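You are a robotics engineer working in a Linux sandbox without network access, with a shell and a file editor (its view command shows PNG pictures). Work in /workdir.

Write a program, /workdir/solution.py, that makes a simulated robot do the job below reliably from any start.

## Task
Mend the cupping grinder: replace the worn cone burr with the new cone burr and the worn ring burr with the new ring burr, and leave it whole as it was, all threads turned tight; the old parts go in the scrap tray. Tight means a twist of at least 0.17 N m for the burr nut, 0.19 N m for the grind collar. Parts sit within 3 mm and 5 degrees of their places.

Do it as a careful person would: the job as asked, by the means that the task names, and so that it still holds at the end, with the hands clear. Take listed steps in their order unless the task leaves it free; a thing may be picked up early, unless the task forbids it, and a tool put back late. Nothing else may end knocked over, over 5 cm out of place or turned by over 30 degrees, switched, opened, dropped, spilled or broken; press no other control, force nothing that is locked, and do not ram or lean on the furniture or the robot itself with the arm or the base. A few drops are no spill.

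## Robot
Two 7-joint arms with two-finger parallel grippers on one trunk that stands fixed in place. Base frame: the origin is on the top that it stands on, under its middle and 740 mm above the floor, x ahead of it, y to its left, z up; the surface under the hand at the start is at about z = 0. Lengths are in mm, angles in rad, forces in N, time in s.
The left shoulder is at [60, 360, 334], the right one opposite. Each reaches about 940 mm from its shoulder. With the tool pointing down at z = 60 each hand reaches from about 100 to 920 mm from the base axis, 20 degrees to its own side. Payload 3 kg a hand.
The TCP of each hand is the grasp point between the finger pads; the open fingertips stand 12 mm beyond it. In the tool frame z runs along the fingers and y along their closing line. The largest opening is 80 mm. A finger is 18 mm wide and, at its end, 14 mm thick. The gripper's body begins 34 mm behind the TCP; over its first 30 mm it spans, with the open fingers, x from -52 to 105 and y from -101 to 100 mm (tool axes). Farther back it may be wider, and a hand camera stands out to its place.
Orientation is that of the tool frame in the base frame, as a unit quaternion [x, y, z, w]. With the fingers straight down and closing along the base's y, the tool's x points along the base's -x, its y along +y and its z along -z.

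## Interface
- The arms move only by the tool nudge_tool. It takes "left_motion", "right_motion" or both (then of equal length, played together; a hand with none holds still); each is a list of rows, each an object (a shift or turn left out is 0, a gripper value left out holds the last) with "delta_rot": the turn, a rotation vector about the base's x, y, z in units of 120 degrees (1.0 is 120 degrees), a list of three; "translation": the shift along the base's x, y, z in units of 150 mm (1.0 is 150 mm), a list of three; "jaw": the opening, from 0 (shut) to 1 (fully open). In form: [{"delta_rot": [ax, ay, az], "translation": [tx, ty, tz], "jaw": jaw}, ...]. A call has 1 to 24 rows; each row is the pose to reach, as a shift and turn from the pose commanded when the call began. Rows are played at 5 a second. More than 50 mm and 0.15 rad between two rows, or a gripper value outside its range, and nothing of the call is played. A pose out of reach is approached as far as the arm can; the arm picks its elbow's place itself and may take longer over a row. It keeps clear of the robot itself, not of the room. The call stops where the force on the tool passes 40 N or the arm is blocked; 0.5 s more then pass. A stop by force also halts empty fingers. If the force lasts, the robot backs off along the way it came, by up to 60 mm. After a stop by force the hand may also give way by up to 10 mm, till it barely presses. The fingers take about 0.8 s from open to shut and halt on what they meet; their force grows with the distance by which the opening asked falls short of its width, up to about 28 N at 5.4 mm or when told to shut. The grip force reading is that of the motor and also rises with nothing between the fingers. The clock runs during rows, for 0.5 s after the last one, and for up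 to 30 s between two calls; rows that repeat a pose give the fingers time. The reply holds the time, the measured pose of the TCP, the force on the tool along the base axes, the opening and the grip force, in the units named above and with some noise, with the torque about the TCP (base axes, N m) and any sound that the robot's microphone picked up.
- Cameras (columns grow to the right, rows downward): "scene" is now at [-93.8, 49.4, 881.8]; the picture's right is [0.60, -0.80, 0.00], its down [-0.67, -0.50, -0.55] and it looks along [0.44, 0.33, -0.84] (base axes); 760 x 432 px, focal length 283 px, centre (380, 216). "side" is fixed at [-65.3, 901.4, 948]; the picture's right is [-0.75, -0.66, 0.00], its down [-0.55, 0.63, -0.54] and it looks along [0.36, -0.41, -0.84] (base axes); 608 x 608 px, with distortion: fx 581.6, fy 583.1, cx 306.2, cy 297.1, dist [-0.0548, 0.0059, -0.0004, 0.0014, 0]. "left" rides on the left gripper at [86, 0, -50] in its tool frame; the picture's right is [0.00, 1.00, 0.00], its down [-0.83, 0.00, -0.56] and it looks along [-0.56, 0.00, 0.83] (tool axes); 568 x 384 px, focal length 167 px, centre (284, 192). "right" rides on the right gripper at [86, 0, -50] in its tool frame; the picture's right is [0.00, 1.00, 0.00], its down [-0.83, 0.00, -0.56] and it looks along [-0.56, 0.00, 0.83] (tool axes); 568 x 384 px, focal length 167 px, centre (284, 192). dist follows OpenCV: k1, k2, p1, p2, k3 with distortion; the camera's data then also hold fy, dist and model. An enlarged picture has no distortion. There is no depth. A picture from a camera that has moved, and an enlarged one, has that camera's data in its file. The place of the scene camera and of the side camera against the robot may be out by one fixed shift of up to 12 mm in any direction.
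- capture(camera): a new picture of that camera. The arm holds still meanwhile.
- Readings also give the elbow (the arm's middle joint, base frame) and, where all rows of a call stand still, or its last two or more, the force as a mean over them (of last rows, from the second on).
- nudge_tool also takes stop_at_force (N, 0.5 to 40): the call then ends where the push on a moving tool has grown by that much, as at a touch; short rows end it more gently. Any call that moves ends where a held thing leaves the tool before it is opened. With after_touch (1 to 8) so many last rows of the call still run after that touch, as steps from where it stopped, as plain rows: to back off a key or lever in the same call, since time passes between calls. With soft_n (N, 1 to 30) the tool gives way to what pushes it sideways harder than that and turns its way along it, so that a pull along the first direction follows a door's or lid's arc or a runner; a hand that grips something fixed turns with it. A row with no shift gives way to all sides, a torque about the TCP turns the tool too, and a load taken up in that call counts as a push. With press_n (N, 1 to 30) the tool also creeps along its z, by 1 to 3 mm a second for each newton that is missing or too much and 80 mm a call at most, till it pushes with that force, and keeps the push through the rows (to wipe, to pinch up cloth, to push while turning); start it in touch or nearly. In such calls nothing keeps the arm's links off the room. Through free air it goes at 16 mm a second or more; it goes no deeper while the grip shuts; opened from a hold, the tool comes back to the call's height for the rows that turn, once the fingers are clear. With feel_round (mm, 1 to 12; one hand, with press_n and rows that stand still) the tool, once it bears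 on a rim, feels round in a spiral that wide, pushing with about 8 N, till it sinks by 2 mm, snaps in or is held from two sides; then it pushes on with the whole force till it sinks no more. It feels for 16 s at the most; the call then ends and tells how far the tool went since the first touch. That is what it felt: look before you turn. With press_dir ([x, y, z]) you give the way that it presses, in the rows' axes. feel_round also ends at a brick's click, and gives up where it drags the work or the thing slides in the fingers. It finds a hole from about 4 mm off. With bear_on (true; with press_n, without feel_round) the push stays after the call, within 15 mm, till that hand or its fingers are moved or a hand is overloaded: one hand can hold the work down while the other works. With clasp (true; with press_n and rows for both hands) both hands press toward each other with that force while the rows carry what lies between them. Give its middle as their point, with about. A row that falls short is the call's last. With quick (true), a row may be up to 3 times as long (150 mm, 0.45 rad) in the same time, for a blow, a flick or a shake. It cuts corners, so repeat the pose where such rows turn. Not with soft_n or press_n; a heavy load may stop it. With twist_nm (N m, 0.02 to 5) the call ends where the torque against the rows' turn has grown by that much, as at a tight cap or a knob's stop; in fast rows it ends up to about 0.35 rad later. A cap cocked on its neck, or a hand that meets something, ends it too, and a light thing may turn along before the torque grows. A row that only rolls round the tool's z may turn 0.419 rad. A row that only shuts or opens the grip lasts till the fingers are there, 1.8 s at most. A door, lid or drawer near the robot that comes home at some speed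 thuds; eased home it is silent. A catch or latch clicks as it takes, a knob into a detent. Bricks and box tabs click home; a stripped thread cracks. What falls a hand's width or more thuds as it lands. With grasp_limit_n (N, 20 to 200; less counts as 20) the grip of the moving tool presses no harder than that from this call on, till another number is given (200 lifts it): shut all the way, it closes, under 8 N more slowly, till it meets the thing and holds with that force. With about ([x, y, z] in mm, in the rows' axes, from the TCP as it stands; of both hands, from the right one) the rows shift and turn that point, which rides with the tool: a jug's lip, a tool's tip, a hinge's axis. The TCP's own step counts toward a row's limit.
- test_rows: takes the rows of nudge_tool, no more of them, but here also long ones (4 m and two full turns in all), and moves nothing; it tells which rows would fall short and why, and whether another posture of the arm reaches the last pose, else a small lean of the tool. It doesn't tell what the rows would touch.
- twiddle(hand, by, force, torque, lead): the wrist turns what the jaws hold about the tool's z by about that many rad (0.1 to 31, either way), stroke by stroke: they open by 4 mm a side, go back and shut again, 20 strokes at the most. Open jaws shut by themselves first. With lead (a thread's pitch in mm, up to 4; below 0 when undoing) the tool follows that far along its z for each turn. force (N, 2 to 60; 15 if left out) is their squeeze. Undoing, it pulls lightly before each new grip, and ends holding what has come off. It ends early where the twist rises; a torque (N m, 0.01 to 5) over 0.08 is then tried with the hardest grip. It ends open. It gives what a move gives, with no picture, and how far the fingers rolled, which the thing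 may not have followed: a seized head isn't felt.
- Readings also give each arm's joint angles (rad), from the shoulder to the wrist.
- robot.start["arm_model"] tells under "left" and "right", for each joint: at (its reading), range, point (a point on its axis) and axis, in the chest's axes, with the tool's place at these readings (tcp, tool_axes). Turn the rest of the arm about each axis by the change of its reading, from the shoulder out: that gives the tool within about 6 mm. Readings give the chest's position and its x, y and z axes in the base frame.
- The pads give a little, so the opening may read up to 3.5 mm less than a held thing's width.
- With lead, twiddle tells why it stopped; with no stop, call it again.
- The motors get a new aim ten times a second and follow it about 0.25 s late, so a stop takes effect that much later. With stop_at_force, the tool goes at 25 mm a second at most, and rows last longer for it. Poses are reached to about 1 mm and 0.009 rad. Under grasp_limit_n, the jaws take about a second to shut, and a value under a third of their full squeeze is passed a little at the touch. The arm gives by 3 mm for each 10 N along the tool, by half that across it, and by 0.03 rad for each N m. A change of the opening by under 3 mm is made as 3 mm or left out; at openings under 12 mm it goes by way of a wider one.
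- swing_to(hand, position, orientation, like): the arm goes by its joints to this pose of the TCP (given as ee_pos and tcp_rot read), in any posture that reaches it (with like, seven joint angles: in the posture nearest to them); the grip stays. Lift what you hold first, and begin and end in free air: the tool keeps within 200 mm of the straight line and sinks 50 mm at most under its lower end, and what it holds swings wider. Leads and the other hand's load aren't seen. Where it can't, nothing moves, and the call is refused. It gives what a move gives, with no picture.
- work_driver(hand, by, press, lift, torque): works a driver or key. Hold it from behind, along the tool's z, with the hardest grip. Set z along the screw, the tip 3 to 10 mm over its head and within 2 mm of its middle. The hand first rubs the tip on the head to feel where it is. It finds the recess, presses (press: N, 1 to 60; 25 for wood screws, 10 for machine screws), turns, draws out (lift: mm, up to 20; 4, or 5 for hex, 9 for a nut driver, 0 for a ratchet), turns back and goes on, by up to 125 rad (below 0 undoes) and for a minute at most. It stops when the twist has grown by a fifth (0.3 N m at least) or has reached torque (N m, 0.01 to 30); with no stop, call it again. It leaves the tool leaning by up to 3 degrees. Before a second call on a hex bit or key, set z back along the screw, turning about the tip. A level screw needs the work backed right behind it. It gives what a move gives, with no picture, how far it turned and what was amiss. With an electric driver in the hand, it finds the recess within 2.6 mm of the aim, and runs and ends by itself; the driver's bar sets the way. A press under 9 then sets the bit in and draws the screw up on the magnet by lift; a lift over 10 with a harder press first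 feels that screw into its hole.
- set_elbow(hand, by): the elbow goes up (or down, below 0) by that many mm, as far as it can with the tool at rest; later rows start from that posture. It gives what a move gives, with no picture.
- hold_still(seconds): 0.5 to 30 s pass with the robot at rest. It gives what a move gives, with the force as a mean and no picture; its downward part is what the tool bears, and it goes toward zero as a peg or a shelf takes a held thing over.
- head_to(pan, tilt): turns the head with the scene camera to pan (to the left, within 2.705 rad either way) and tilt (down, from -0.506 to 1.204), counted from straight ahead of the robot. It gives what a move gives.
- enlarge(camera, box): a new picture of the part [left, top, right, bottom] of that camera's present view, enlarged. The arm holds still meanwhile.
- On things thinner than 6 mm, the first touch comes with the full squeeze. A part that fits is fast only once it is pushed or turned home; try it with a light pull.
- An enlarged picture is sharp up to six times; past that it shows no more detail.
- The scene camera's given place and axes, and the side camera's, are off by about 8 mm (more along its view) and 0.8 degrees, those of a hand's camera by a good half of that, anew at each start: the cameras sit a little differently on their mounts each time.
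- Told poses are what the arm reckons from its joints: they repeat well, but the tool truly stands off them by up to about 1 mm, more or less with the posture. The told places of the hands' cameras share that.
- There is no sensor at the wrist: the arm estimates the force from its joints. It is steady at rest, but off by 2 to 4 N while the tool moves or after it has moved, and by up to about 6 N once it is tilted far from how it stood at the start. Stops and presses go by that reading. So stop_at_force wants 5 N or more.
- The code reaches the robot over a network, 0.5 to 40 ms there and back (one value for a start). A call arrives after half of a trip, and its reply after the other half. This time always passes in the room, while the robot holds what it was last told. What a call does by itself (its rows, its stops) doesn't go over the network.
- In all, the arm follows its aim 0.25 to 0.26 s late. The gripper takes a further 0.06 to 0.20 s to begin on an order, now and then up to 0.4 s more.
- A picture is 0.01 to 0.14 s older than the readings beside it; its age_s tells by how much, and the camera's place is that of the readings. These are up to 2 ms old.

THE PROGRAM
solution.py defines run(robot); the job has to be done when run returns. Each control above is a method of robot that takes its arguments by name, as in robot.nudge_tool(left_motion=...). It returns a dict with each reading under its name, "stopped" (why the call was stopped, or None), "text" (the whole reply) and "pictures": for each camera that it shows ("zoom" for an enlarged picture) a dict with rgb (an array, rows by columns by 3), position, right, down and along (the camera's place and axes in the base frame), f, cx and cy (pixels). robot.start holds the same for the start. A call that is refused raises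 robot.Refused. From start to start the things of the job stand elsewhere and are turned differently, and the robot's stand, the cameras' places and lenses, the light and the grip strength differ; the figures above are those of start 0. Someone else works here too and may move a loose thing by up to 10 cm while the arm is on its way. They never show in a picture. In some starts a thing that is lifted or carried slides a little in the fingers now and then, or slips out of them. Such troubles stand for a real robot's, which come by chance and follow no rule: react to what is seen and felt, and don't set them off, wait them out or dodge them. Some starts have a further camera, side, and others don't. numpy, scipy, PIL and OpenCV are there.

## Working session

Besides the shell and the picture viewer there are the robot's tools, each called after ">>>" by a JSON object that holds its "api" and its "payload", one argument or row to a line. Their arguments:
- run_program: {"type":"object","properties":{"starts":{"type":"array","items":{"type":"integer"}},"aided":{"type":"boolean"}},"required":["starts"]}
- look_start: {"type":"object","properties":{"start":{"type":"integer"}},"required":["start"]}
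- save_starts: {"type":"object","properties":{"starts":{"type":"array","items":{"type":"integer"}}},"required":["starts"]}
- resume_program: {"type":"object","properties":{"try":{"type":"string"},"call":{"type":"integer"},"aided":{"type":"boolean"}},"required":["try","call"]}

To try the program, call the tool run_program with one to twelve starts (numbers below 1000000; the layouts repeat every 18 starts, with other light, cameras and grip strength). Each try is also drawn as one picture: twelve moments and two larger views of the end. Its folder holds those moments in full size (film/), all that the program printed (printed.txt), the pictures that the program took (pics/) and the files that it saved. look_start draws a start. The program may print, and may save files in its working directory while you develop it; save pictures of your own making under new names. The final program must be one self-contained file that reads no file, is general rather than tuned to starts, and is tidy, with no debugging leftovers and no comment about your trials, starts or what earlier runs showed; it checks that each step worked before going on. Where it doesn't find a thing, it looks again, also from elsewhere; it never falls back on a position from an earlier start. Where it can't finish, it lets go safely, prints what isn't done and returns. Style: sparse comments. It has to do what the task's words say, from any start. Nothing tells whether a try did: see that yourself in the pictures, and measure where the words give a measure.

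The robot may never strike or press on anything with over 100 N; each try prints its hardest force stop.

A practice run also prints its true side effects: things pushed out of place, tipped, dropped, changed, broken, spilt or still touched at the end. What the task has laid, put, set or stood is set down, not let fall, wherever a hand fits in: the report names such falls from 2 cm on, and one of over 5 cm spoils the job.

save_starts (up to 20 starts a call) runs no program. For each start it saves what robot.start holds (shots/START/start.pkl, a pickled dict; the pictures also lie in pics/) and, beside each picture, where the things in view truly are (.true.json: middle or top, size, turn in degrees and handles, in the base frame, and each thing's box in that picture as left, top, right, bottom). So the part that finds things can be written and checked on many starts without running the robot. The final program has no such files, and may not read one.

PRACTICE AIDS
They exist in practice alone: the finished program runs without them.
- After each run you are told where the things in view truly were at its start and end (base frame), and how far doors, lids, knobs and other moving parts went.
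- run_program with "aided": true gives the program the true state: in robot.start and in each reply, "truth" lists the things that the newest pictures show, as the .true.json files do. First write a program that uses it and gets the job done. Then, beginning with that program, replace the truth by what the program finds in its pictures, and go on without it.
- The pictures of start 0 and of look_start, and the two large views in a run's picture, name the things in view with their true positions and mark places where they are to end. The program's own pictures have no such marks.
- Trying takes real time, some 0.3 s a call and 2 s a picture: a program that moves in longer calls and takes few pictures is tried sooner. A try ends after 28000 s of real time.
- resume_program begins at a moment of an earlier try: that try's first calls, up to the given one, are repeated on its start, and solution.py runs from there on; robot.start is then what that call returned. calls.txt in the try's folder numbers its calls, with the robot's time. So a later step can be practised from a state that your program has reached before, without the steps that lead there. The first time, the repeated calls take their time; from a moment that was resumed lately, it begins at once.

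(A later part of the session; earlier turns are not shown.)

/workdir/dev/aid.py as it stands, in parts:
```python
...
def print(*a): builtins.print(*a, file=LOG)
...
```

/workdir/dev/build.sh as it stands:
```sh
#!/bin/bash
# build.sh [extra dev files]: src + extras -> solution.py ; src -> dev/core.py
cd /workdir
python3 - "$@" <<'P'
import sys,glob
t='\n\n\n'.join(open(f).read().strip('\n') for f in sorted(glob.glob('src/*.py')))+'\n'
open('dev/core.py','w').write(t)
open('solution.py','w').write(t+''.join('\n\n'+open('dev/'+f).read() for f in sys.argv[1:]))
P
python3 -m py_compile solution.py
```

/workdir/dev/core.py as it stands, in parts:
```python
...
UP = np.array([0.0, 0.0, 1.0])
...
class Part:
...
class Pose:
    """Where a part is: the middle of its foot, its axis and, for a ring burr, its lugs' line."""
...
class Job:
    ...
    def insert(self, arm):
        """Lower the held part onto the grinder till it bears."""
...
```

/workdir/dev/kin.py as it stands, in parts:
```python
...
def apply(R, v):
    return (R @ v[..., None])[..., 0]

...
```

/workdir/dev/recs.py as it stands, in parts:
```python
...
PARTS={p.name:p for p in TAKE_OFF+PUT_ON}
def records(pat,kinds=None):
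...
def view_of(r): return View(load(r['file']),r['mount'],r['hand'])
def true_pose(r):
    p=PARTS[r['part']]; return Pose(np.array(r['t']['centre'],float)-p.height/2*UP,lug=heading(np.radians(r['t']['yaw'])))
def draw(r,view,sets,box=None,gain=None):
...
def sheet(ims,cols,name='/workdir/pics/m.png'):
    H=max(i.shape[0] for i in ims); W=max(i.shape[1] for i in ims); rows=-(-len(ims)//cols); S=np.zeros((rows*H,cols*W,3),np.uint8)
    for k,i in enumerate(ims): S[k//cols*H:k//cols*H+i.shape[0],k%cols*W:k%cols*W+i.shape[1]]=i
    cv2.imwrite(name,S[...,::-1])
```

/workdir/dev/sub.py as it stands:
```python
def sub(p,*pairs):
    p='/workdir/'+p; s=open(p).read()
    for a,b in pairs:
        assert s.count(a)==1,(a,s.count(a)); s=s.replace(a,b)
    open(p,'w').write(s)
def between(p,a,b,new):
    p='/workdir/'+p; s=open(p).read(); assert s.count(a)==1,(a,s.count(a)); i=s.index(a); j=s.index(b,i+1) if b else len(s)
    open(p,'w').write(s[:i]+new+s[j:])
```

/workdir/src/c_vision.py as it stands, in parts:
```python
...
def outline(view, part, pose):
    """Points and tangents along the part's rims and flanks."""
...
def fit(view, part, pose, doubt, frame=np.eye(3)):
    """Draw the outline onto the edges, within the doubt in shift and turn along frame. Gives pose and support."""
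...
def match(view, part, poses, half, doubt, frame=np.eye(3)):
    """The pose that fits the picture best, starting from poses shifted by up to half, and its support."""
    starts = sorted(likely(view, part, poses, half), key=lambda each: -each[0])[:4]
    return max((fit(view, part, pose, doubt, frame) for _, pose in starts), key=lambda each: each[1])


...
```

```bash
cd /workdir; cat > dev/t_m2.py <<'P'
from recs import *
for run in sys.argv[1:]:
  R=[r for r in records('020_start'+run,['upright','held']) if r['t'] and r.get('half',20)<50 and r['t']['tilt']<3 and 'bean' not in r['part'] and 'collar' not in r['part']]
  for cam in ('left','right'):
    S=[]
    for r in R:
        if r['cam']!=cam: continue
        v=view_of(r); p=PARTS[r['part']]; T=true_pose(r); P,k=match(v,p,[Pose(T.foot+z*UP) for z in (-3,0,3)],5,(3,3,5,0.02,0.02,0))
        if k>0.6: S.append((v.told,(P.foot+p.face*P.axis-v.eye)@v.axes,T.foot+p.face*UP,r,(P.foot-T.foot)@r['hand'][1]))
    if not S: continue
    def miss(x): return np.array([axes@(x[:3]+Rotation.from_rotvec(x[3:6]).apply(l*[1,1,1+x[6]]))+eye-T for (eye,axes),l,T,_,_ in S])
    for w in (1e-5,1):
        x=least_squares(lambda x:np.append(miss(x)/0.6,x[6]/w),np.zeros(7),x_scale='jac').x; print(run,cam,len(S),x*[1,1,1,100,100,100,100],miss(x).std(0),'cal',S[0][3]['mount']*[1,1,1,100,100,100])
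    if run=='53' and cam=='right':
        for s,m in zip(S,miss(x)): print('   ',s[3]['n'],s[3]['kind'],s[3]['part'],s[1],s[4],m)
P
python3 dev/t_m2.py 53 38 41 51 52 36
```

```text
53 left 6 [ 5.08 -2.59 -0.77 -0.   -1.01  2.25  0.  ] [0.12 0.07 0.14] cal [ 3.04 -2.54 -0.77  0.06  0.29  0.08]
53 left 6 [ 5.09 -2.51 -0.95  0.04 -1.01  2.26  0.1 ] [0.12 0.07 0.14] cal [ 3.04 -2.54 -0.77  0.06  0.29  0.08]
53 right 30 [-40.26   8.04  18.92   0.06  22.9  -35.05  -0.  ] [0.38 0.34 0.95] cal [-8.84  0.36 11.82  0.24 -0.63 -0.15]
53 right 30 [-40.04   6.88  21.48  -0.92  23.05 -34.92  -2.11] [0.38 0.34 0.73] cal [-8.84  0.36 11.82  0.24 -0.63 -0.15]
    28 upright hopper lid [  8.65   6.1  133.02] [ 0.27 -0.45 -0.06] [-0.01 -0.11 -1.15]
    30 upright hopper lid [  9.31   5.73 132.47] [ 0.35  0.69 -0.1 ] [-0.44 -0.57 -1.12]
    32 upright hopper lid [ 10.26 -39.91 198.95] [0.4  0.65 0.55] [-0.04 -0.47 -0.62]
    34 upright hopper lid [ 11.06 -38.29 198.71] [-0.66  0.03 -0.19] [-0.04 -0.18  0.12]
    36 upright hopper lid [  9.95   5.42 132.22] [-0.54 -0.26 -0.45] [-0.64 -0.03 -0.79]
    38 upright hopper lid [  9.12 -38.97 199.03] [ 0.21 -0.53 -0.02] [ 0.15 -0.43 -0.05]
    49 upright hopper lid [  9.75   6.45 130.81] [ 0.1   0.31 -1.6 ] [-0.01 -0.22  0.35]
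    59 held hopper lid [ 9.19 34.6  90.39] [ 0.6   0.93 -1.63] [-0.64 -1.13 -0.32]
    63 held hopper lid [ 9.21 34.44 90.32] [-0.13  0.4  -1.27] [-0.43 -0.3  -0.69]
    69 upright hopper lid [  9.21   5.85 131.75] [-1.    1.13 -0.62] [-1.48  0.11 -0.61]
    142 upright worn ring burr [  9.54  14.19 120.48] [ 0.11  0.12 -2.05] [ 0.14 -0.16  0.62]
    144 upright worn ring burr [  9.25  14.31 120.11] [ 0.12 -0.24 -2.14] [-0.12  0.14  0.7 ]
    153 held worn ring burr [ 9.19 42.   79.21] [ 0.18 -0.14 -2.49] [0.09 0.29 0.34]
    158 held worn ring burr [ 9.21 42.25 79.89] [-0.38 -0.54 -1.35] [-0.24 -0.16 -0.79]
    164 upright worn ring burr [  9.09  14.11 121.28] [ 0.17 -0.59 -1.5 ] [-0.33  0.18  0.09]
    168 upright burr nut [  9.64  15.59 117.54] [ 0.09  0.45 -2.27] [ 0.07 -0.31  0.78]
    226 held burr nut [ 9.17 43.63 77.11] [-0.25 -0.75 -1.85] [-0.55  0.16 -0.34]
    229 held burr nut [ 9.2  43.56 77.1 ] [ 0.02  0.16 -2.95] [ 0.4  -0.04  0.76]
    235 upright burr nut [  9.27  14.12 118.99] [ 0.32 -0.05 -3.03] [-0.1   0.36  1.56]
    238 upright worn cone burr [  8.78  14.25 120.08] [-0.13 -0.63 -2.45] [-0.54  0.3   1.  ]
    244 held worn cone burr [ 9.1  42.14 78.46] [-0.23 -0.   -2.47] [-0.18 -0.15  0.31]
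    249 held worn cone burr [ 9.19 42.59 79.32] [ 0.17 -0.58 -1.79] [ 0.12 -0.48 -0.35]
    255 upright worn cone burr [  9.79  14.33 120.05] [ 0.18 -0.32 -1.42] [ 0.04 -0.55 -0.02]
    259 upright new cone burr [  9.63  14.68 120.7 ] [-0.4  -0.23 -1.4 ] [-0.19 -0.04 -0.03]
    265 held new cone burr [ 9.26 42.01 79.82] [-0.74 -0.67 -0.91] [-0.65 -0.02 -1.23]
    268 held new cone burr [ 9.3  39.54 82.77] [-0.8   0.38 -1.06] [-0.88 -0.32 -1.02]
    276 upright new cone burr [  9.36  10.8  122.97] [-0.24  0.67 -2.16] [-0.31 -0.13  0.76]
    279 upright burr nut [ 10.38  16.28 116.43] [ 0.06 -0.16 -2.65] [0.05 0.61 1.14]
    288 held burr nut [ 9.19 44.36 76.31] [ 0.06 -0.37 -2.8 ] [0.04 0.29 0.61]
    291 held burr nut [ 9.19 44.41 76.4 ] [-0.38 -0.03 -2.22] [ 0.08 -0.3   0.03]
38 left 6 [-30.     3.49   8.73  -0.01  21.19 -29.94  -0.  ] [0.21 0.23 0.17] cal [ 1.07 -0.8   5.73 -0.03  0.05 -0.04]
38 left 6 [-29.89   3.     9.66  -0.28  21.2  -29.86  -0.58] [0.21 0.23 0.07] cal [ 1.07 -0.8   5.73 -0.03  0.05 -0.04]
38 right 40 [ 0.62  3.19 13.04 -0.26 -1.76  1.16 -0.  ] [0.39 0.37 0.39] cal [-1.75  2.98 12.73 -0.34 -0.21 -0.09]
38 right 40 [ 0.62  3.04 13.4  -0.4  -1.76  1.16 -0.3 ] [0.39 0.37 0.38] cal [-1.75  2.98 12.73 -0.34 -0.21 -0.09]
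41 left 6 [ 58.52  25.46  31.34  -0.23 -49.89  73.9   -0.  ] [0.31 0.23 0.24] cal [ 0.4   2.59 15.73 -0.06  0.01 -0.  ]
41 left 6 [ 58.41  25.01  32.12  -0.46 -49.97  73.82  -0.53] [0.31 0.23 0.18] cal [ 0.4   2.59 15.73 -0.06  0.01 -0.  ]
41 right 10 [ 4.79 -0.42 -4.57  0.28 -0.54 -0.09 -0.  ] [0.3  0.36 0.28] cal [ 4.16 -1.25 -4.89 -0.16 -0.22 -0.15]
41 right 10 [ 4.78 -0.75 -3.83  0.07 -0.53 -0.11 -0.45] [0.3  0.37 0.24] cal [ 4.16 -1.25 -4.89 -0.16 -0.22 -0.15]
51 left 6 [ 9.71  1.44 10.43 -0.58 -8.68 11.23 -0.  ] [0.25 0.14 0.19] cal [-1.95  1.45 10.07 -0.31 -0.4  -0.25]
51 left 6 [ 9.71  1.14 11.05 -0.76 -8.71 11.25 -0.39] [0.25 0.14 0.16] cal [-1.95  1.45 10.07 -0.31 -0.4  -0.25]
51 right 30 [-4.68  4.92 -0.68  0.87  1.94 -3.22 -0.  ] [0.45 0.38 0.35] cal [-2.07  4.02 -1.19  0.44  0.06  0.14]
51 right 30 [-4.68  4.74 -0.29  0.73  1.94 -3.22 -0.29] [0.45 0.38 0.34] cal [-2.07  4.02 -1.19  0.44  0.06  0.14]
52 left 10 [-6.36 -5.81  7.89  0.05  5.24 -6.66  0.  ] [0.29 0.31 0.31] cal [ 0.83 -5.58  7.42  0.41  0.64  0.37]
52 left 10 [-6.39 -5.53  7.26  0.25  5.25 -6.67  0.45] [0.29 0.31 0.28] cal [ 0.83 -5.58  7.42  0.41  0.64  0.37]
52 right 30 [-3.16  0.84  1.61  0.15 -0.63  1.13 -0.  ] [0.27 0.3  0.29] cal [-3.64  0.83  1.44  0.08 -0.25 -0.04]
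52 right 30 [-3.17  0.64  2.06 -0.   -0.62  1.13 -0.34] [0.27 0.3  0.28] cal [-3.64  0.83  1.44  0.08 -0.25 -0.04]
36 left 36 [ 4.69  1.13  2.86 -0.1   0.41 -0.21 -0.  ] [0.47 0.34 0.45] cal [4.75 1.72 2.69 0.19 0.44 0.08]
36 left 36 [ 4.69  1.09  2.96 -0.14  0.41 -0.21 -0.08] [0.47 0.34 0.45] cal [4.75 1.72 2.69 0.19 0.44 0.08]
```

```bash
cd /workdir; sed -n 22,75p runs/020_start53/log.txt | cut -c1-200
```

```text
  #22 t=40 l swing e=[-0.6 0.5 0.1] dq=0.02 p=[380.3 597.9 446.6] yaw=0.59 tilt=0.008 F=[0.2 0.0 0.2] Tz=-0.21 o=80.1 m=0.75  
  #23 t=43 l swing e=[-0.7 -0.7 -0.1] dq=0.07 p=[-140.8 797.4 486.0] yaw=1.20 tilt=0.003 F=[0.0 1.3 -0.8] Tz=-0.07 o=80.1 m=0.94  
calibrate ['right', 'hopper lid'] #23 real=47 cpu=2
  #24 t=45 r swing e=[-1.2 0.2 -0.2] dq=0.06 p=[270.0 -668.9 524.0] yaw=-0.82 tilt=0.049 F=[1.2 0.7 -1.9] Tz=0.00 o=80.1 m=0.88  
  #25 t=48 r swing e=[-0.5 -0.0 0.3] dq=0.05 p=[458.3 -326.8 520.3] yaw=-0.41 tilt=0.004 F=[0.4 1.1 -1.3] Tz=-0.16 o=80.1 m=0.99  
  #26 t=50 r swing e=[-0.4 0.0 0.1] dq=0.07 p=[305.7 150.0 426.6] yaw=-0.00 tilt=0.004 F=[1.0 1.0 -1.5] Tz=-0.17 o=80.1 m=1.00  
  #27 t=51 r swing e=[-0.1 0.2 0.1] dq=0.10 p=[305.9 150.2 306.6] yaw=0.00 tilt=0.003 F=[-0.1 2.0 0.3] Tz=-0.06 o=80.1 m=0.82  
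  V28 hopper lid half=45 got=None truth=[306.0, 150.0, 245.0] yaw=-90.0 tilt=0 err=
  #29 t=55 r swing e=[-0.2 -0.7 -0.1] dq=0.08 p=[305.8 149.3 306.4] yaw=2.10 tilt=0.000 F=[1.3 1.5 -1.8] Tz=-0.06 o=80.1 m=0.71  
  V30 hopper lid half=20 got=None truth=[306.0, 150.0, 245.0] yaw=-90.0 tilt=0 err=
  #31 t=56 r swing e=[-0.0 -0.1 -0.0] dq=0.11 p=[306.0 149.9 386.5] yaw=2.10 tilt=0.002 F=[-0.3 1.5 -1.2] Tz=-0.12 o=80.1 m=0.76  
  V32 hopper lid half=20 got=None truth=[306.0, 150.0, 245.0] yaw=-90.0 tilt=0 err=
  #33 t=60 r swing e=[0.2 -0.4 -0.5] dq=0.03 p=[306.2 149.6 386.0] yaw=-2.10 tilt=0.004 F=[0.7 2.7 -1.3] Tz=0.07 o=80.1 m=0.52  
  V34 hopper lid half=20 got=None truth=[306.0, 150.0, 245.0] yaw=-90.0 tilt=0 err=
  #35 t=61 r swing e=[-0.1 -0.9 -0.0] dq=0.02 p=[305.9 149.1 306.5] yaw=-2.10 tilt=0.004 F=[-0.1 1.4 -1.0] Tz=0.08 o=80.1 m=0.42  
  V36 hopper lid half=20 got=None truth=[306.0, 150.0, 245.0] yaw=-90.0 tilt=0 err=
  #37 t=68 r swing e=[0.2 -0.2 0.4] dq=0.11 p=[306.2 149.8 386.9] yaw=0.00 tilt=0.004 F=[0.5 1.9 -1.6] Tz=-0.21 o=80.1 m=1.03  
  V38 hopper lid half=20 got=None truth=[306.0, 150.0, 245.0] yaw=-90.0 tilt=0 err=
  MOUNT [-0.70 1.10 -0.32 0.40 0.26 -0.02] at=[306.21 149.82 231.00] truth=[306.0, 150.0, 245.0] yaw=-90.0 tilt=0 err=1.55 views=[28, 30, 32, 34, 36, 38]
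  V39 leaflet ('[528.9 88.0 0.0]', -104) [534.0, 79.0, 133.0] yaw=-106.0 tilt=0
search ['', '[306.2 149.8 0.0]'] #39 real=74 cpu=4
  V40 new cone burr half=280 got=None truth=[96.0, 157.0, 11.0] yaw=14.0 tilt=0 err=
  V40 new ring burr half=280 got=None truth=[251.0, 315.0, 11.0] yaw=-56.0 tilt=0 err=
  V40 tray None ([247.0, -153.0, 4.0], 69.0)
  V41 new cone burr half=280 got=None truth=[96.0, 157.0, 11.0] yaw=14.0 tilt=0 err=
  V41 tray ('[242.2 -150.4 0.0]', 69) ([247.0, -153.0, 4.0], 69.0)
  V42 new cone burr half=280 got=None truth=[96.0, 157.0, 11.0] yaw=14.0 tilt=0 err=
  V43 new cone burr half=280 got=None truth=[96.0, 157.0, 11.0] yaw=14.0 tilt=0 err=
  V44 new cone burr half=280 got=None truth=[96.0, 157.0, 11.0] yaw=14.0 tilt=0 err=
  V45 new cone burr half=280 got=None truth=[96.0, 157.0, 11.0] yaw=14.0 tilt=0 err=
  #46 t=73 r swing e=[0.2 -0.7 -0.3] dq=0.01 p=[253.4 254.8 359.7] yaw=2.44 tilt=0.002 F=[0.5 -0.1 -0.3] Tz=0.00 o=80.1 m=1.27  
  V47 new cone burr half=280 got=[86.4 140.9 0.0] truth=[96.0, 157.0, 11.0] yaw=14.0 tilt=0 err=[-9.6 -16.1 0.0]
remove ['hopper lid'] #47 real=83 cpu=6
take ['hopper lid', ''] #47 real=83 cpu=6
  #48 t=76 r swing e=[0.1 0.6 -0.4] dq=0.01 p=[306.3 150.4 306.1] yaw=2.10 tilt=0.004 F=[1.3 0.7 -1.2] Tz=-0.06 o=80.1 m=1.00  
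  V49 hopper lid half=20 got=None truth=[306.0, 150.0, 245.0] yaw=-90.0 tilt=0 err=
  #50 t=77 r n2 d=[0.0 0.0 0.0] rz=0.00 jaw=36 p=[306.3 150.4 306.1] yaw=2.10 tilt=0.004 F=[1.3 0.7 -1.2] Tz=-0.06 o=35.9 m=1.00  
  #51 t=79 r n1 d=[-0.3 -0.4 -27.6] rz=-0.00 p=[305.5 149.7 279.2] yaw=2.10 tilt=0.006 F=[0.7 1.2 -1.2] Tz=0.15 o=35.9 m=0.96  
  #52 t=80 r n6 d=[-0.0 -0.0 -22.7] rz=0.00 stop_at_force=6 p=[306.3 149.2 256.1] yaw=2.10 tilt=0.006 F=[-0.6 1.9 -1.5] Tz=0.40 o=35.9 m=0.93  
  #53 t=81 r n1 d=[-0.3 0.8 0.4] rz=-0.00 p=[305.5 150.2 256.0] yaw=2.09 tilt=0.006 F=[-0.3 1.7 -0.2] Tz=0.16 o=35.9 m=0.94  
  #54 t=82 r n1 d=[0.5 -0.2 0.5] rz=0.00 p=[306.6 150.1 257.2] yaw=2.10 tilt=0.006 F=[-0.1 0.8 -0.8] Tz=-0.07 o=35.9 m=0.94  
  #55 t=83 r n1 d=[-0.6 -0.1 -0.7] rz=-0.00 p=[305.7 150.0 255.8] yaw=2.10 tilt=0.006 F=[0.0 1.3 -0.7] Tz=0.07 o=35.9 m=0.94  
  #56 t=83 r n1 d=[0.3 0.0 0.7] rz=-0.00 p=[306.0 150.0 256.8] yaw=2.09 tilt=0.004 F=[-0.2 1.3 -1.8] Tz=-0.08 o=35.9 m=0.94  
  #57 t=85 r n2 d=[0.0 0.0 0.0] rz=0.00 jaw=0 p=[306.0 150.0 256.8] yaw=2.09 tilt=0.004 F=[-0.2 1.3 -1.6] Tz=-0.07 o=20.9 m=0.94  
  #58 t=86 r n3 d=[0.0 0.0 32.0] rz=0.00 p=[306.1 149.8 288.9] yaw=2.09 tilt=0.004 F=[1.2 3.0 -2.3] Tz=-0.18 o=20.9 m=0.98  
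  V59 held hopper lid moved=[0.2 -0.0 -0.5] tilt=1.0 (was 0.0) s=0.17 truth moved=[-1.1 -0.6 0.1] [306.0, 151.0, 277.0] yaw=-90.0 tilt=0 lug=-0
set_down ['right', '[406.2 -230.2 0.0]'] #59 real=98 cpu=7
  #60 t=88 r swing e=[0.2 -0.7 -0.3] dq=0.03 p=[450.5 -136.2 399.7] yaw=2.22 tilt=0.000 F=[1.0 2.4 -1.9] Tz=-0.17 o=20.9 m=0.79  
  #60 REFUSED r [450.5 -136.2 399.7]->[406.3 -230.1 75.8] q=[-0.10 -0.40 0.55 2.25 0.22 1.25 -1.89]->[-0.93 0.32 1.09 2.74 -0.88 0.38 -1.37] gap=[90, 49, 38, 48, 34, 35, 39, 42, 42, 25, 15] ball=[40, 
  #61 t=90 r swing e=[0.3 0.2 -0.4] dq=0.08 p=[490.1 -260.7 189.4] yaw=2.16 tilt=0.289 F=[-0.1 1.4 -0.8] Tz=-0.01 o=20.9 m=0.54  
  #62 t=92 r swing e=[-0.6 -0.2 -0.4] dq=0.02 p=[405.7 -230.3 75.4] yaw=2.36 tilt=0.006 F=[-0.1 1.4 -2.4] Tz=0.14 o=20.9 m=0.29  
  V63 held hopper lid moved=[0.3 -0.2 -0.9] tilt=1.0 (was 0.3) s=0.21 truth moved=[-0.1 -0.5 -0.4] [406.0, -230.0, 64.0] yaw=-75.0 tilt=0 lug=15
  #64 t=92 r n1 d=[0.6 0.2 -19.6] rz=-0.00 p=[406.9 -229.9 56.0] yaw=2.36 tilt=0.010 F=[0.6 1.3 -2.3] Tz=0.00 o=20.9 m=0.33  
  #65 t=94 r n7 d=[-0.0 -0.0 -26.2] rz=0.00 stop_at_force=6 p=[406.7 -229.8 30.1] yaw=2.36 tilt=0.010 F=[1.0 1.3 -1.3] Tz=0.02 o=20.9 m=0.38  
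```

```bash
cd /workdir; python3 - <<'P' 2>/dev/null
import sys; sys.path.insert(0,'/workdir/dev')
from recs import *
ims=[]
want={('36',79),('53',82),('51',74),('53',91),('53',72),('49',83),('50',123),('53',138),('53',129)}
for r in records('020*',['upright','held']):
    if (r['run'][-2:],r['n']) not in want: continue
    v=view_of(r); p=PARTS[r['part']]; P=true_pose(r); P,k=match(v,p,[Pose(P.foot+z*UP) for z in(-3,0,3)],4,(2,2,2,0.01,0.01,0)); print(r['run'],r['n'],k,P.foot-true_pose(r).foot)
    ims.append(draw(r,v,[(outline(v,p,P)[0],(0,255,0))],None,0.7))
sheet(ims,3)
P
```

```text
020_start36 79 0.4928930721712439 [-2.85 -2.05  0.22]
020_start49 83 0.6267151578644646 [ 2.36 -1.29  0.81]
020_start50 123 0.7205182860079776 [0.07 0.31 0.83]
020_start51 74 0.5897855375842598 [-0.86  0.15  0.55]
020_start53 72 0.7008804174505158 [ 0.94 -0.37  2.39]
020_start53 82 0.43536861609713595 [-1.37  0.08  1.24]
020_start53 91 0.6866528312603928 [ 1.4  -1.13  2.88]
020_start53 129 0.6390414138731579 [-0.26  0.02  1.18]
020_start53 138 0.6722746061384272 [-0.24  0.71  2.04]
```

View /workdir/pics/m.png

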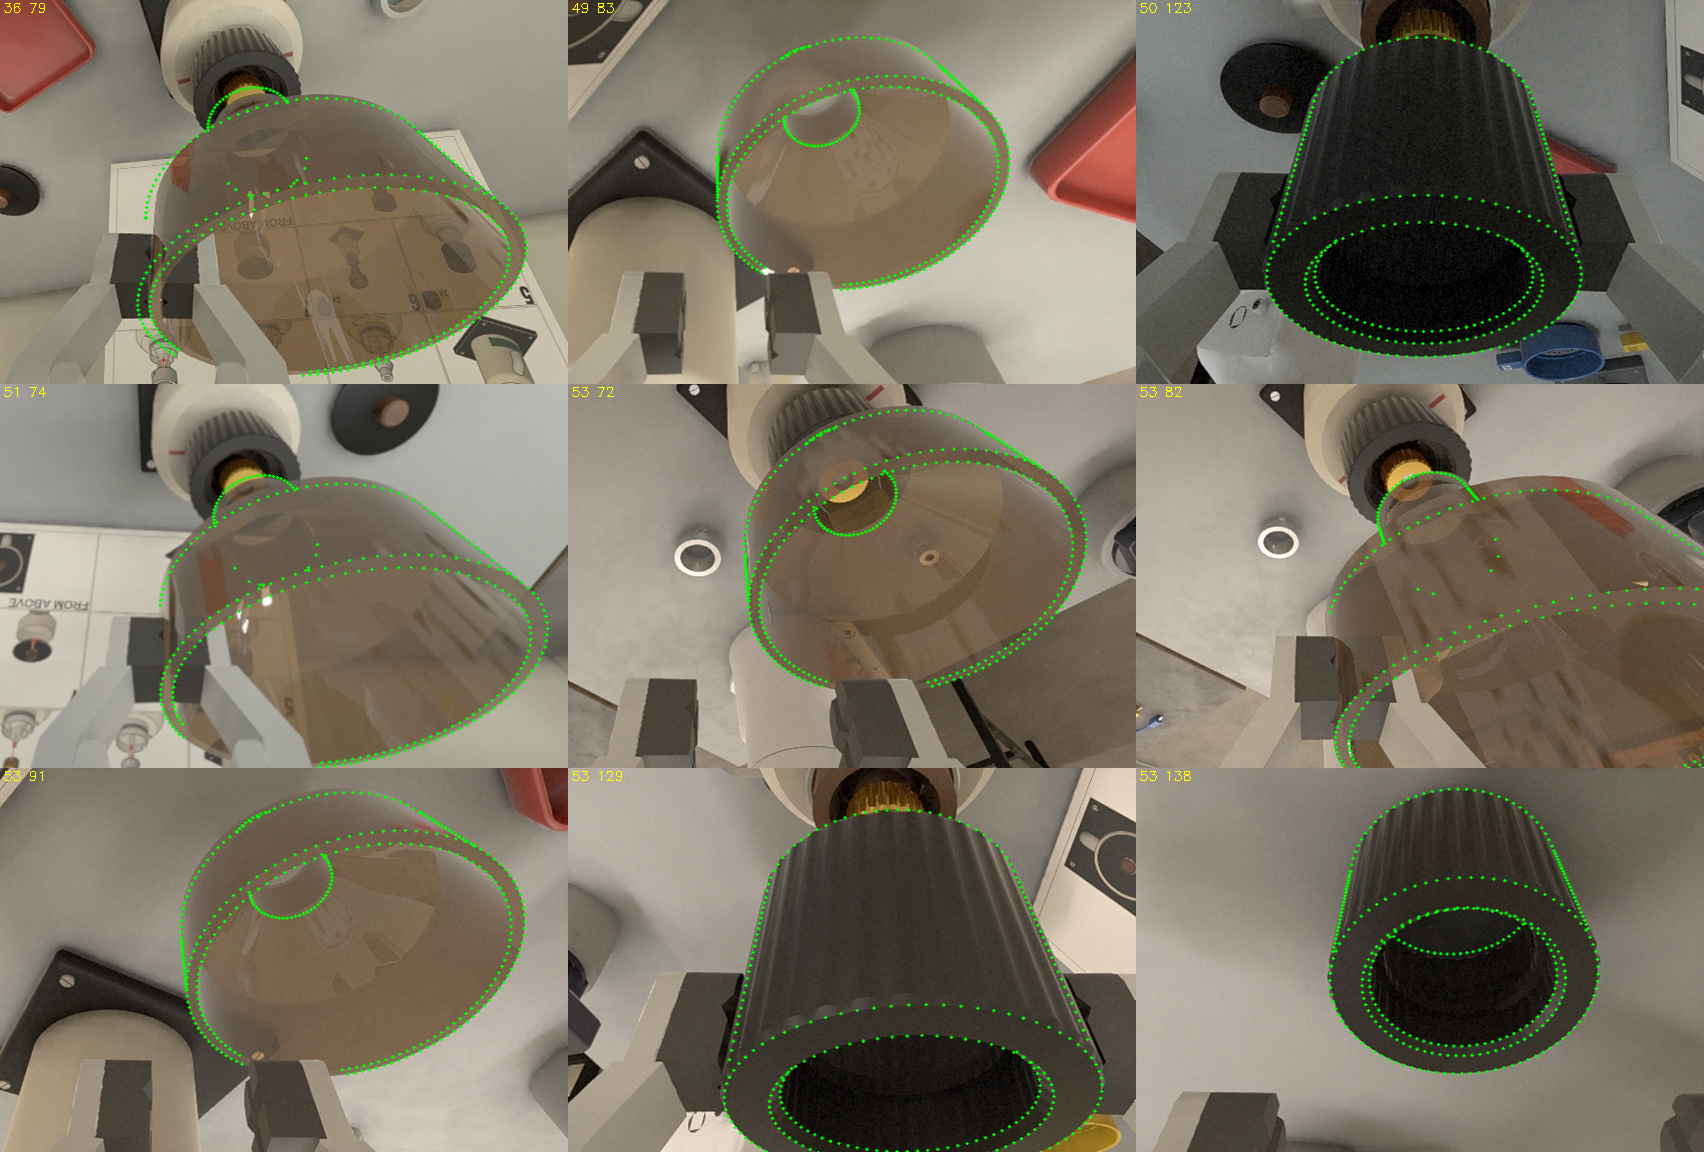

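```bash
cd /workdir; cat > dev/t_hop.py <<'P'
from recs import *
from multiprocessing import Pool
name=sys.argv[1]; p=PARTS[name]
R=[r for r in records('020*',['upright','held']) if r['part']==name and r['t'] and r.get('half',20)==20 and r['cal']]
def job(r):
    v=view_of(r); T=true_pose(r); rot=r['hand'][1]
    P,k=max((fit(v,p,Pose(T.foot+rot@d),(2,2,2,0.01,0.01,0)) for d in np.array([(0,0,0),(1.5,0,0),(-1.5,0,0),(0,0,-2),(0,1.5,0),(0,-1.5,0)])),key=lambda x:x[1])
    return r['kind'],T.foot[2]>100,r['run'][-2:],r['n'],round(k,2),(P.foot-T.foot)@rot,P.axis@rot*57
if __name__=='__main__':
    with Pool(2) as pool: X=sorted(pool.map(job,R),key=lambda x:x[:4])
    for key in sorted({x[:2] for x in X}):
        Y=[x for x in X if x[:2]==key]; print(key,np.mean([x[4] for x in Y]),np.median([x[5] for x in Y],0),np.std([x[5] for x in Y],0),np.median([x[6][:2] for x in Y],0))
    if len(sys.argv)>2:
        for x in X: print(*x[:6],x[6][:2])
P
OMP_NUM_THREADS=1 python3 dev/t_hop.py 'bean hopper' v
```

```text
('held', np.False_) 0.6325 [ 0.75 -0.26 -0.52] [0.63 0.57 0.65] [0.06 0.27]
('held', np.True_) 0.6091666666666666 [ 0.82 -0.42 -0.51] [0.56 0.68 0.6 ] [0.01 0.18]
('upright', np.False_) 0.6391666666666665 [ 0.62 -0.59 -1.16] [0.76 0.45 0.72] [-0.02  0.07]
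('upright', np.True_) 0.6358333333333334 [ 1.06 -0.35 -1.35] [0.51 0.48 0.63] [-0.18 -0.15]
held False 36 82 0.66 [-0.35 -1.29  1.22] [-0.04  0.36]
held False 38 71 0.56 [ 0.06  0.18 -0.8 ] [ 0.11 -0.05]
held False 40 74 0.73 [ 0.86 -0.44 -0.56] [0.   0.23]
held False 41 74 0.61 [ 1.68 -1.34 -0.27] [-0.03  0.29]
held False 42 73 0.7 [ 1.23 -0.34 -0.37] [0.2  0.25]
held False 44 72 0.59 [-0.09 -1.24 -0.19] [-0.25  0.49]
held False 47 81 0.62 [ 0.85 -0.12 -0.23] [-0.02  0.29]
held False 49 77 0.7 [ 1.58 -0.18 -0.48] [-0.49  0.33]
held False 50 76 0.69 [ 1.26 -0.05 -0.56] [0.12 0.28]
held False 51 77 0.58 [ 0.58  0.15 -0.67] [0.23 0.17]
held False 52 74 0.7 [ 0.24 -1.09 -0.55] [0.32 0.14]
held False 53 85 0.45 [ 0.65  0.07 -1.82] [ 0.81 -0.27]
held True 36 79 0.52 [ 0.75 -1.53  0.43] [-0.17  0.57]
held True 38 68 0.5 [ 0.98  0.07 -0.93] [ 0.08 -0.09]
held True 40 69 0.64 [ 1.91 -0.63 -0.67] [-0.05  0.08]
held True 41 71 0.68 [ 1.26 -1.09 -0.6 ] [-0.19  0.37]
held True 42 69 0.68 [ 1.59 -0.48 -0.04] [0.29 0.02]
held True 44 70 0.65 [ 0.25 -1.42 -0.88] [-0.15  0.29]
held True 47 78 0.67 [ 1.16 -0.28 -0.32] [-0.05  0.16]
held True 49 72 0.64 [ 0.1  -0.77 -0.3 ] [-0.44  0.47]
held True 50 74 0.66 [ 0.11 -0.36 -0.4 ] [0.1 0.2]
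held True 51 74 0.6 [ 0.89  0.13 -0.56] [0.14 0.18]
held True 52 71 0.64 [ 0.63  0.14 -0.46] [0.21 0.18]
held True 53 82 0.43 [ 0.36  0.91 -2.21] [ 0.54 -0.22]
upright False 36 88 0.66 [-0.61 -0.68  0.19] [0.33 0.12]
upright False 38 77 0.61 [ 0.14 -0.44 -1.4 ] [0.1  0.13]
upright False 40 80 0.65 [ 0.26 -0.73 -1.12] [-0.24  0.03]
upright False 41 80 0.66 [ 1.27 -1.16 -1.21] [-0.3   0.07]
upright False 42 79 0.69 [ 1.12 -0.21 -0.8 ] [0.34 0.08]
upright False 44 78 0.63 [ 0.68 -1.3  -0.43] [-0.23 -0.15]
upright False 47 87 0.58 [ 0.35 -0.16 -1.19] [0.08 0.09]
upright False 49 83 0.63 [ 2.37 -0.63 -0.69] [-0.49  0.05]
upright False 50 82 0.6 [ 0.56 -0.75 -1.82] [-0.11  0.26]
upright False 51 83 0.61 [ 1.11  0.48 -1.46] [-0.37 -0.13]
upright False 52 80 0.67 [ 0.23 -0.53 -0.83] [ 0.06 -0.14]
upright False 53 91 0.68 [ 1.63 -0.56 -2.82] [0.5 0.7]
upright True 36 72 0.62 [ 0.59 -0.05  0.42] [-0.43 -0.21]
upright True 38 61 0.63 [ 1.66  0.02 -1.63] [-0.31 -0.14]
upright True 40 63 0.61 [ 2.02 -0.33 -1.05] [-0.33 -0.07]
upright True 41 63 0.67 [ 1.84 -1.1  -1.33] [-0.07 -0.19]
upright True 42 60 0.64 [ 1.68  0.12 -1.19] [-0.32 -0.19]
upright True 44 62 0.65 [ 1.07 -1.29 -1.37] [ 0.05 -0.3 ]
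upright True 47 72 0.63 [ 1.04 -0.51 -1.57] [-0.23  0.11]
upright True 49 66 0.61 [ 0.61 -1.05 -1.03] [-0.37  0.05]
upright True 50 64 0.64 [ 0.53 -0.65 -1.72] [ 0.1  -0.16]
upright True 51 68 0.61 [ 1.24  0.23 -1.74] [-0.12 -0.18]
upright True 52 64 0.62 [ 0.63 -0.35 -1.19] [0.08 0.29]
upright True 53 72 0.7 [ 0.87 -0.35 -2.35] [0.06 0.18]
```

```bash
cd /workdir; cat > dev/t_hop2.py <<'P'
from recs import *
from multiprocessing import Pool
R=[r for r in records('020*',['upright','held']) if r['part']=='bean hopper' and r['t'] and r.get('half',20)==20 and r['cal'] and r['run'][-2:] not in ('53',)]
V=[view_of(r) for r in R]
def job(d):
    ro,ri,top,sh,ni,nz,no=d
    p=Part("bean hopper","amber",[(16,0),(no,0),(no,29),(ro,sh),(ro,top),(ri,top),(ri,sh),(ni,nz)],[(ro,top),(ri,top),(ro,sh),(ni,nz),(no,0)],seat=154,entry=165,grip=77,width=3,wall=43)
    X=[]
    for r,v in zip(R,V):
        T=true_pose(r); rot=r['hand'][1]; P,k=fit(v,p,T,(2,2,2,0.01,0.01,0)); X.append([k,*((P.foot-T.foot)@rot)])
    return d,np.mean(X,0),np.std(X,0)
if __name__=='__main__':
    base=[45,42,84,56.5,16.5,30,19.5]; D=[base]
    for i,ds in enumerate([(-.3,.3),(-.4,.4),(-.5,.5),(-1,1),(-.7,.7),(-1.5,1.5),(-.5,.5)]):
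        for s in ds: d=list(base); d[i]+=s; D.append(d)
    with Pool(2) as pool:
        for x in pool.map(job,D): print(x[0],'%.3f'%x[1][0],x[1][1:],x[2][1:])
P
OMP_NUM_THREADS=1 python3 dev/t_hop2.py
```

```text
[45, 42, 84, 56.5, 16.5, 30, 19.5] 0.651 [-0.1   0.   -0.36] [0.66 0.5  0.52]
[44.7, 42, 84, 56.5, 16.5, 30, 19.5] 0.565 [ 0.27 -0.17 -0.66] [0.66 0.45 0.57]
[45.3, 42, 84, 56.5, 16.5, 30, 19.5] 0.587 [-0.43  0.21 -0.08] [0.55 0.56 0.43]
[45, 41.6, 84, 56.5, 16.5, 30, 19.5] 0.561 [-0.02 -0.02 -0.46] [0.62 0.52 0.51]
[45, 42.4, 84, 56.5, 16.5, 30, 19.5] 0.516 [-0.16  0.06 -0.23] [0.64 0.47 0.47]
[45, 42, 83.5, 56.5, 16.5, 30, 19.5] 0.642 [-0.06 -0.04 -0.81] [0.65 0.5  0.55]
[45, 42, 84.5, 56.5, 16.5, 30, 19.5] 0.654 [-0.1  -0.01  0.1 ] [0.67 0.54 0.49]
[45, 42, 84, 55.5, 16.5, 30, 19.5] 0.654 [-0.04 -0.04 -0.38] [0.64 0.52 0.51]
[45, 42, 84, 57.5, 16.5, 30, 19.5] 0.662 [-0.11 -0.   -0.36] [0.66 0.51 0.52]
[45, 42, 84, 56.5, 15.8, 30, 19.5] 0.653 [-0.1   0.01 -0.36] [0.66 0.5  0.53]
[45, 42, 84, 56.5, 17.2, 30, 19.5] 0.651 [-0.11  0.01 -0.36] [0.66 0.5  0.52]
[45, 42, 84, 56.5, 16.5, 28.5, 19.5] 0.656 [-0.09 -0.   -0.37] [0.67 0.5  0.52]
[45, 42, 84, 56.5, 16.5, 31.5, 19.5] 0.644 [-0.11  0.01 -0.36] [0.67 0.5  0.52]
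[45, 42, 84, 56.5, 16.5, 30, 19.0] 0.647 [-0.03 -0.03 -0.38] [0.66 0.5  0.52]
[45, 42, 84, 56.5, 16.5, 30, 20.0] 0.637 [-0.17  0.05 -0.34] [0.68 0.49 0.51]
```

```bash
cd /workdir; python3 - <<'P'
import sys; sys.path.insert(0,'/workdir/dev')
from sub import *
between('src/b_parts.py','HOPPER = ','LID = ','''HOPPER = Part("bean hopper", "amber", [(16.5, 0), (19.5, 0), (19.5, 28), (45, 57.5), (45, 84.3), (42, 84.3), (42, 57.5), (16.5, 28.5)],
              [(45, 84.3), (42, 84.3), (45, 57.5), (16.5, 28.5), (19.5, 0)], seat=154, entry=165, grip=77, width=3, wall=43.5)
''')
P
dev/build.sh; for n in 'bean hopper' 'hopper lid' 'grind collar' 'burr nut' 'new cone burr' 'worn cone burr' 'new ring burr' 'worn ring burr'; do echo $n; OMP_NUM_THREADS=1 python3 dev/t_hop.py "$n"; done
```

```text
bean hopper
('held', np.False_) 0.6691666666666668 [-0.12  0.2  -0.09] [0.66 0.59 0.67] [0.06 0.27]
('held', np.True_) 0.64 [ 0.08 -0.   -0.08] [0.57 0.87 0.54] [-0.01  0.21]
('upright', np.False_) 0.6475 [-0.28 -0.13 -0.15] [0.77 0.46 0.73] [-0.07  0.11]
('upright', np.True_) 0.6475000000000001 [ 0.13  0.15 -0.37] [0.49 0.49 0.65] [-0.18 -0.13]
hopper lid
('held', np.False_) 0.8583333333333333 [ 0.23  0.37 -0.13] [0.43 0.47 0.44] [0.14 0.15]
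('held', np.True_) 0.8525 [ 0.32  0.16 -0.18] [0.44 0.62 0.55] [0.02 0.13]
('upright', np.False_) 0.86 [ 0.07  0.27 -0.17] [0.51 0.61 0.38] [0.03 0.12]
('upright', np.True_) 0.8925000000000001 [ 0.09  0.19 -0.29] [0.36 0.53 0.4 ] [-0.06  0.02]
grind collar
('held', np.False_) 0.7135714285714286 [ 0.35 -0.21 -0.41] [0.72 0.61 0.5 ] [0.1  0.01]
('held', np.True_) 0.719375 [ 0.18 -0.35 -0.51] [0.63 0.45 0.42] [0.02 0.01]
('upright', np.False_) 0.6064285714285714 [ 0.43 -0.1  -0.39] [0.6  0.58 0.43] [-0.07  0.03]
('upright', np.True_) 0.5833333333333333 [ 0.57  0.21 -0.79] [0.41 0.5  0.36] [-0.12 -0.05]
burr nut
('held', np.False_) 0.9325 [ 0.02  0.08 -0.21] [0.58 0.76 0.92] [0.26 0.08]
('held', np.True_) 0.9293750000000001 [-0.2  -0.27 -0.11] [0.72 0.65 0.69] [0.2  0.09]
('upright', np.False_) 0.8111764705882354 [ 0.37 -0.13 -0.38] [0.65 0.66 0.82] [-0.07  0.05]
('upright', np.True_) 0.8290909090909092 [ 0.04  0.04 -0.34] [0.51 0.47 0.65] [0.01 0.05]
new cone burr
('held', np.False_) 0.917 [-0.15 -0.33  0.3 ] [0.69 0.62 0.47] [ 0.12 -0.05]
('held', np.True_) 0.8991666666666666 [-0.64 -0.09  0.  ] [1.05 0.59 0.46] [ 0.14 -0.07]
('upright', np.False_) 0.893 [ 0.63 -0.31 -0.18] [0.72 0.65 0.42] [0.18 0.02]
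('upright', np.True_) 0.76 [-0.01 -0.01 -0.58] [0.88 0.62 0.64] [-0.03 -0.15]
worn cone burr
('held', np.False_) 0.8400000000000001 [-0.04 -0.28 -0.44] [0.57 0.65 0.57] [ 0.07 -0.2 ]
('held', np.True_) 0.84 [-0.08 -0.01 -0.29] [0.73 0.47 0.88] [-0.01 -0.14]
('upright', np.False_) 0.86125 [ 0.02 -0.35 -0.35] [0.45 0.64 0.43] [ 0.2  -0.16]
('upright', np.True_) 0.7175 [-0.16 -0.53 -0.28] [0.57 0.3  0.61] [0.24 0.03]
new ring burr
('held', np.False_) 0.804 [ 0.61 -0.75 -0.26] [0.73 0.38 0.18] [-0.22 -0.06]
('held', np.True_) 0.8366666666666666 [-0.23  0.2  -0.32] [0.41 0.13 0.36] [-0.05 -0.21]
('upright', np.False_) 0.81875 [ 0.04 -0.36 -0.12] [0.2  0.33 0.26] [-0.2  -0.13]
('upright', np.True_) 0.6766666666666666 [-0.02  0.75 -0.36] [0.34 0.37 0.06] [ 0.09 -0.01]
worn ring burr
('held', np.False_) 0.7749999999999999 [-0.26  0.06 -0.48] [0.79 0.53 0.5 ] [0.12 0.01]
('held', np.True_) 0.78125 [-0.56 -0.33 -0.16] [0.78 0.37 0.82] [ 0.12 -0.01]
('upright', np.False_) 0.8875000000000001 [ 0.24  0.09 -0.14] [0.78 0.51 0.47] [ 0.26 -0.19]
('upright', np.True_) 0.6477272727272727 [-0.   -0.18 -0.23] [0.57 0.41 0.57] [-0.06  0.01]
```

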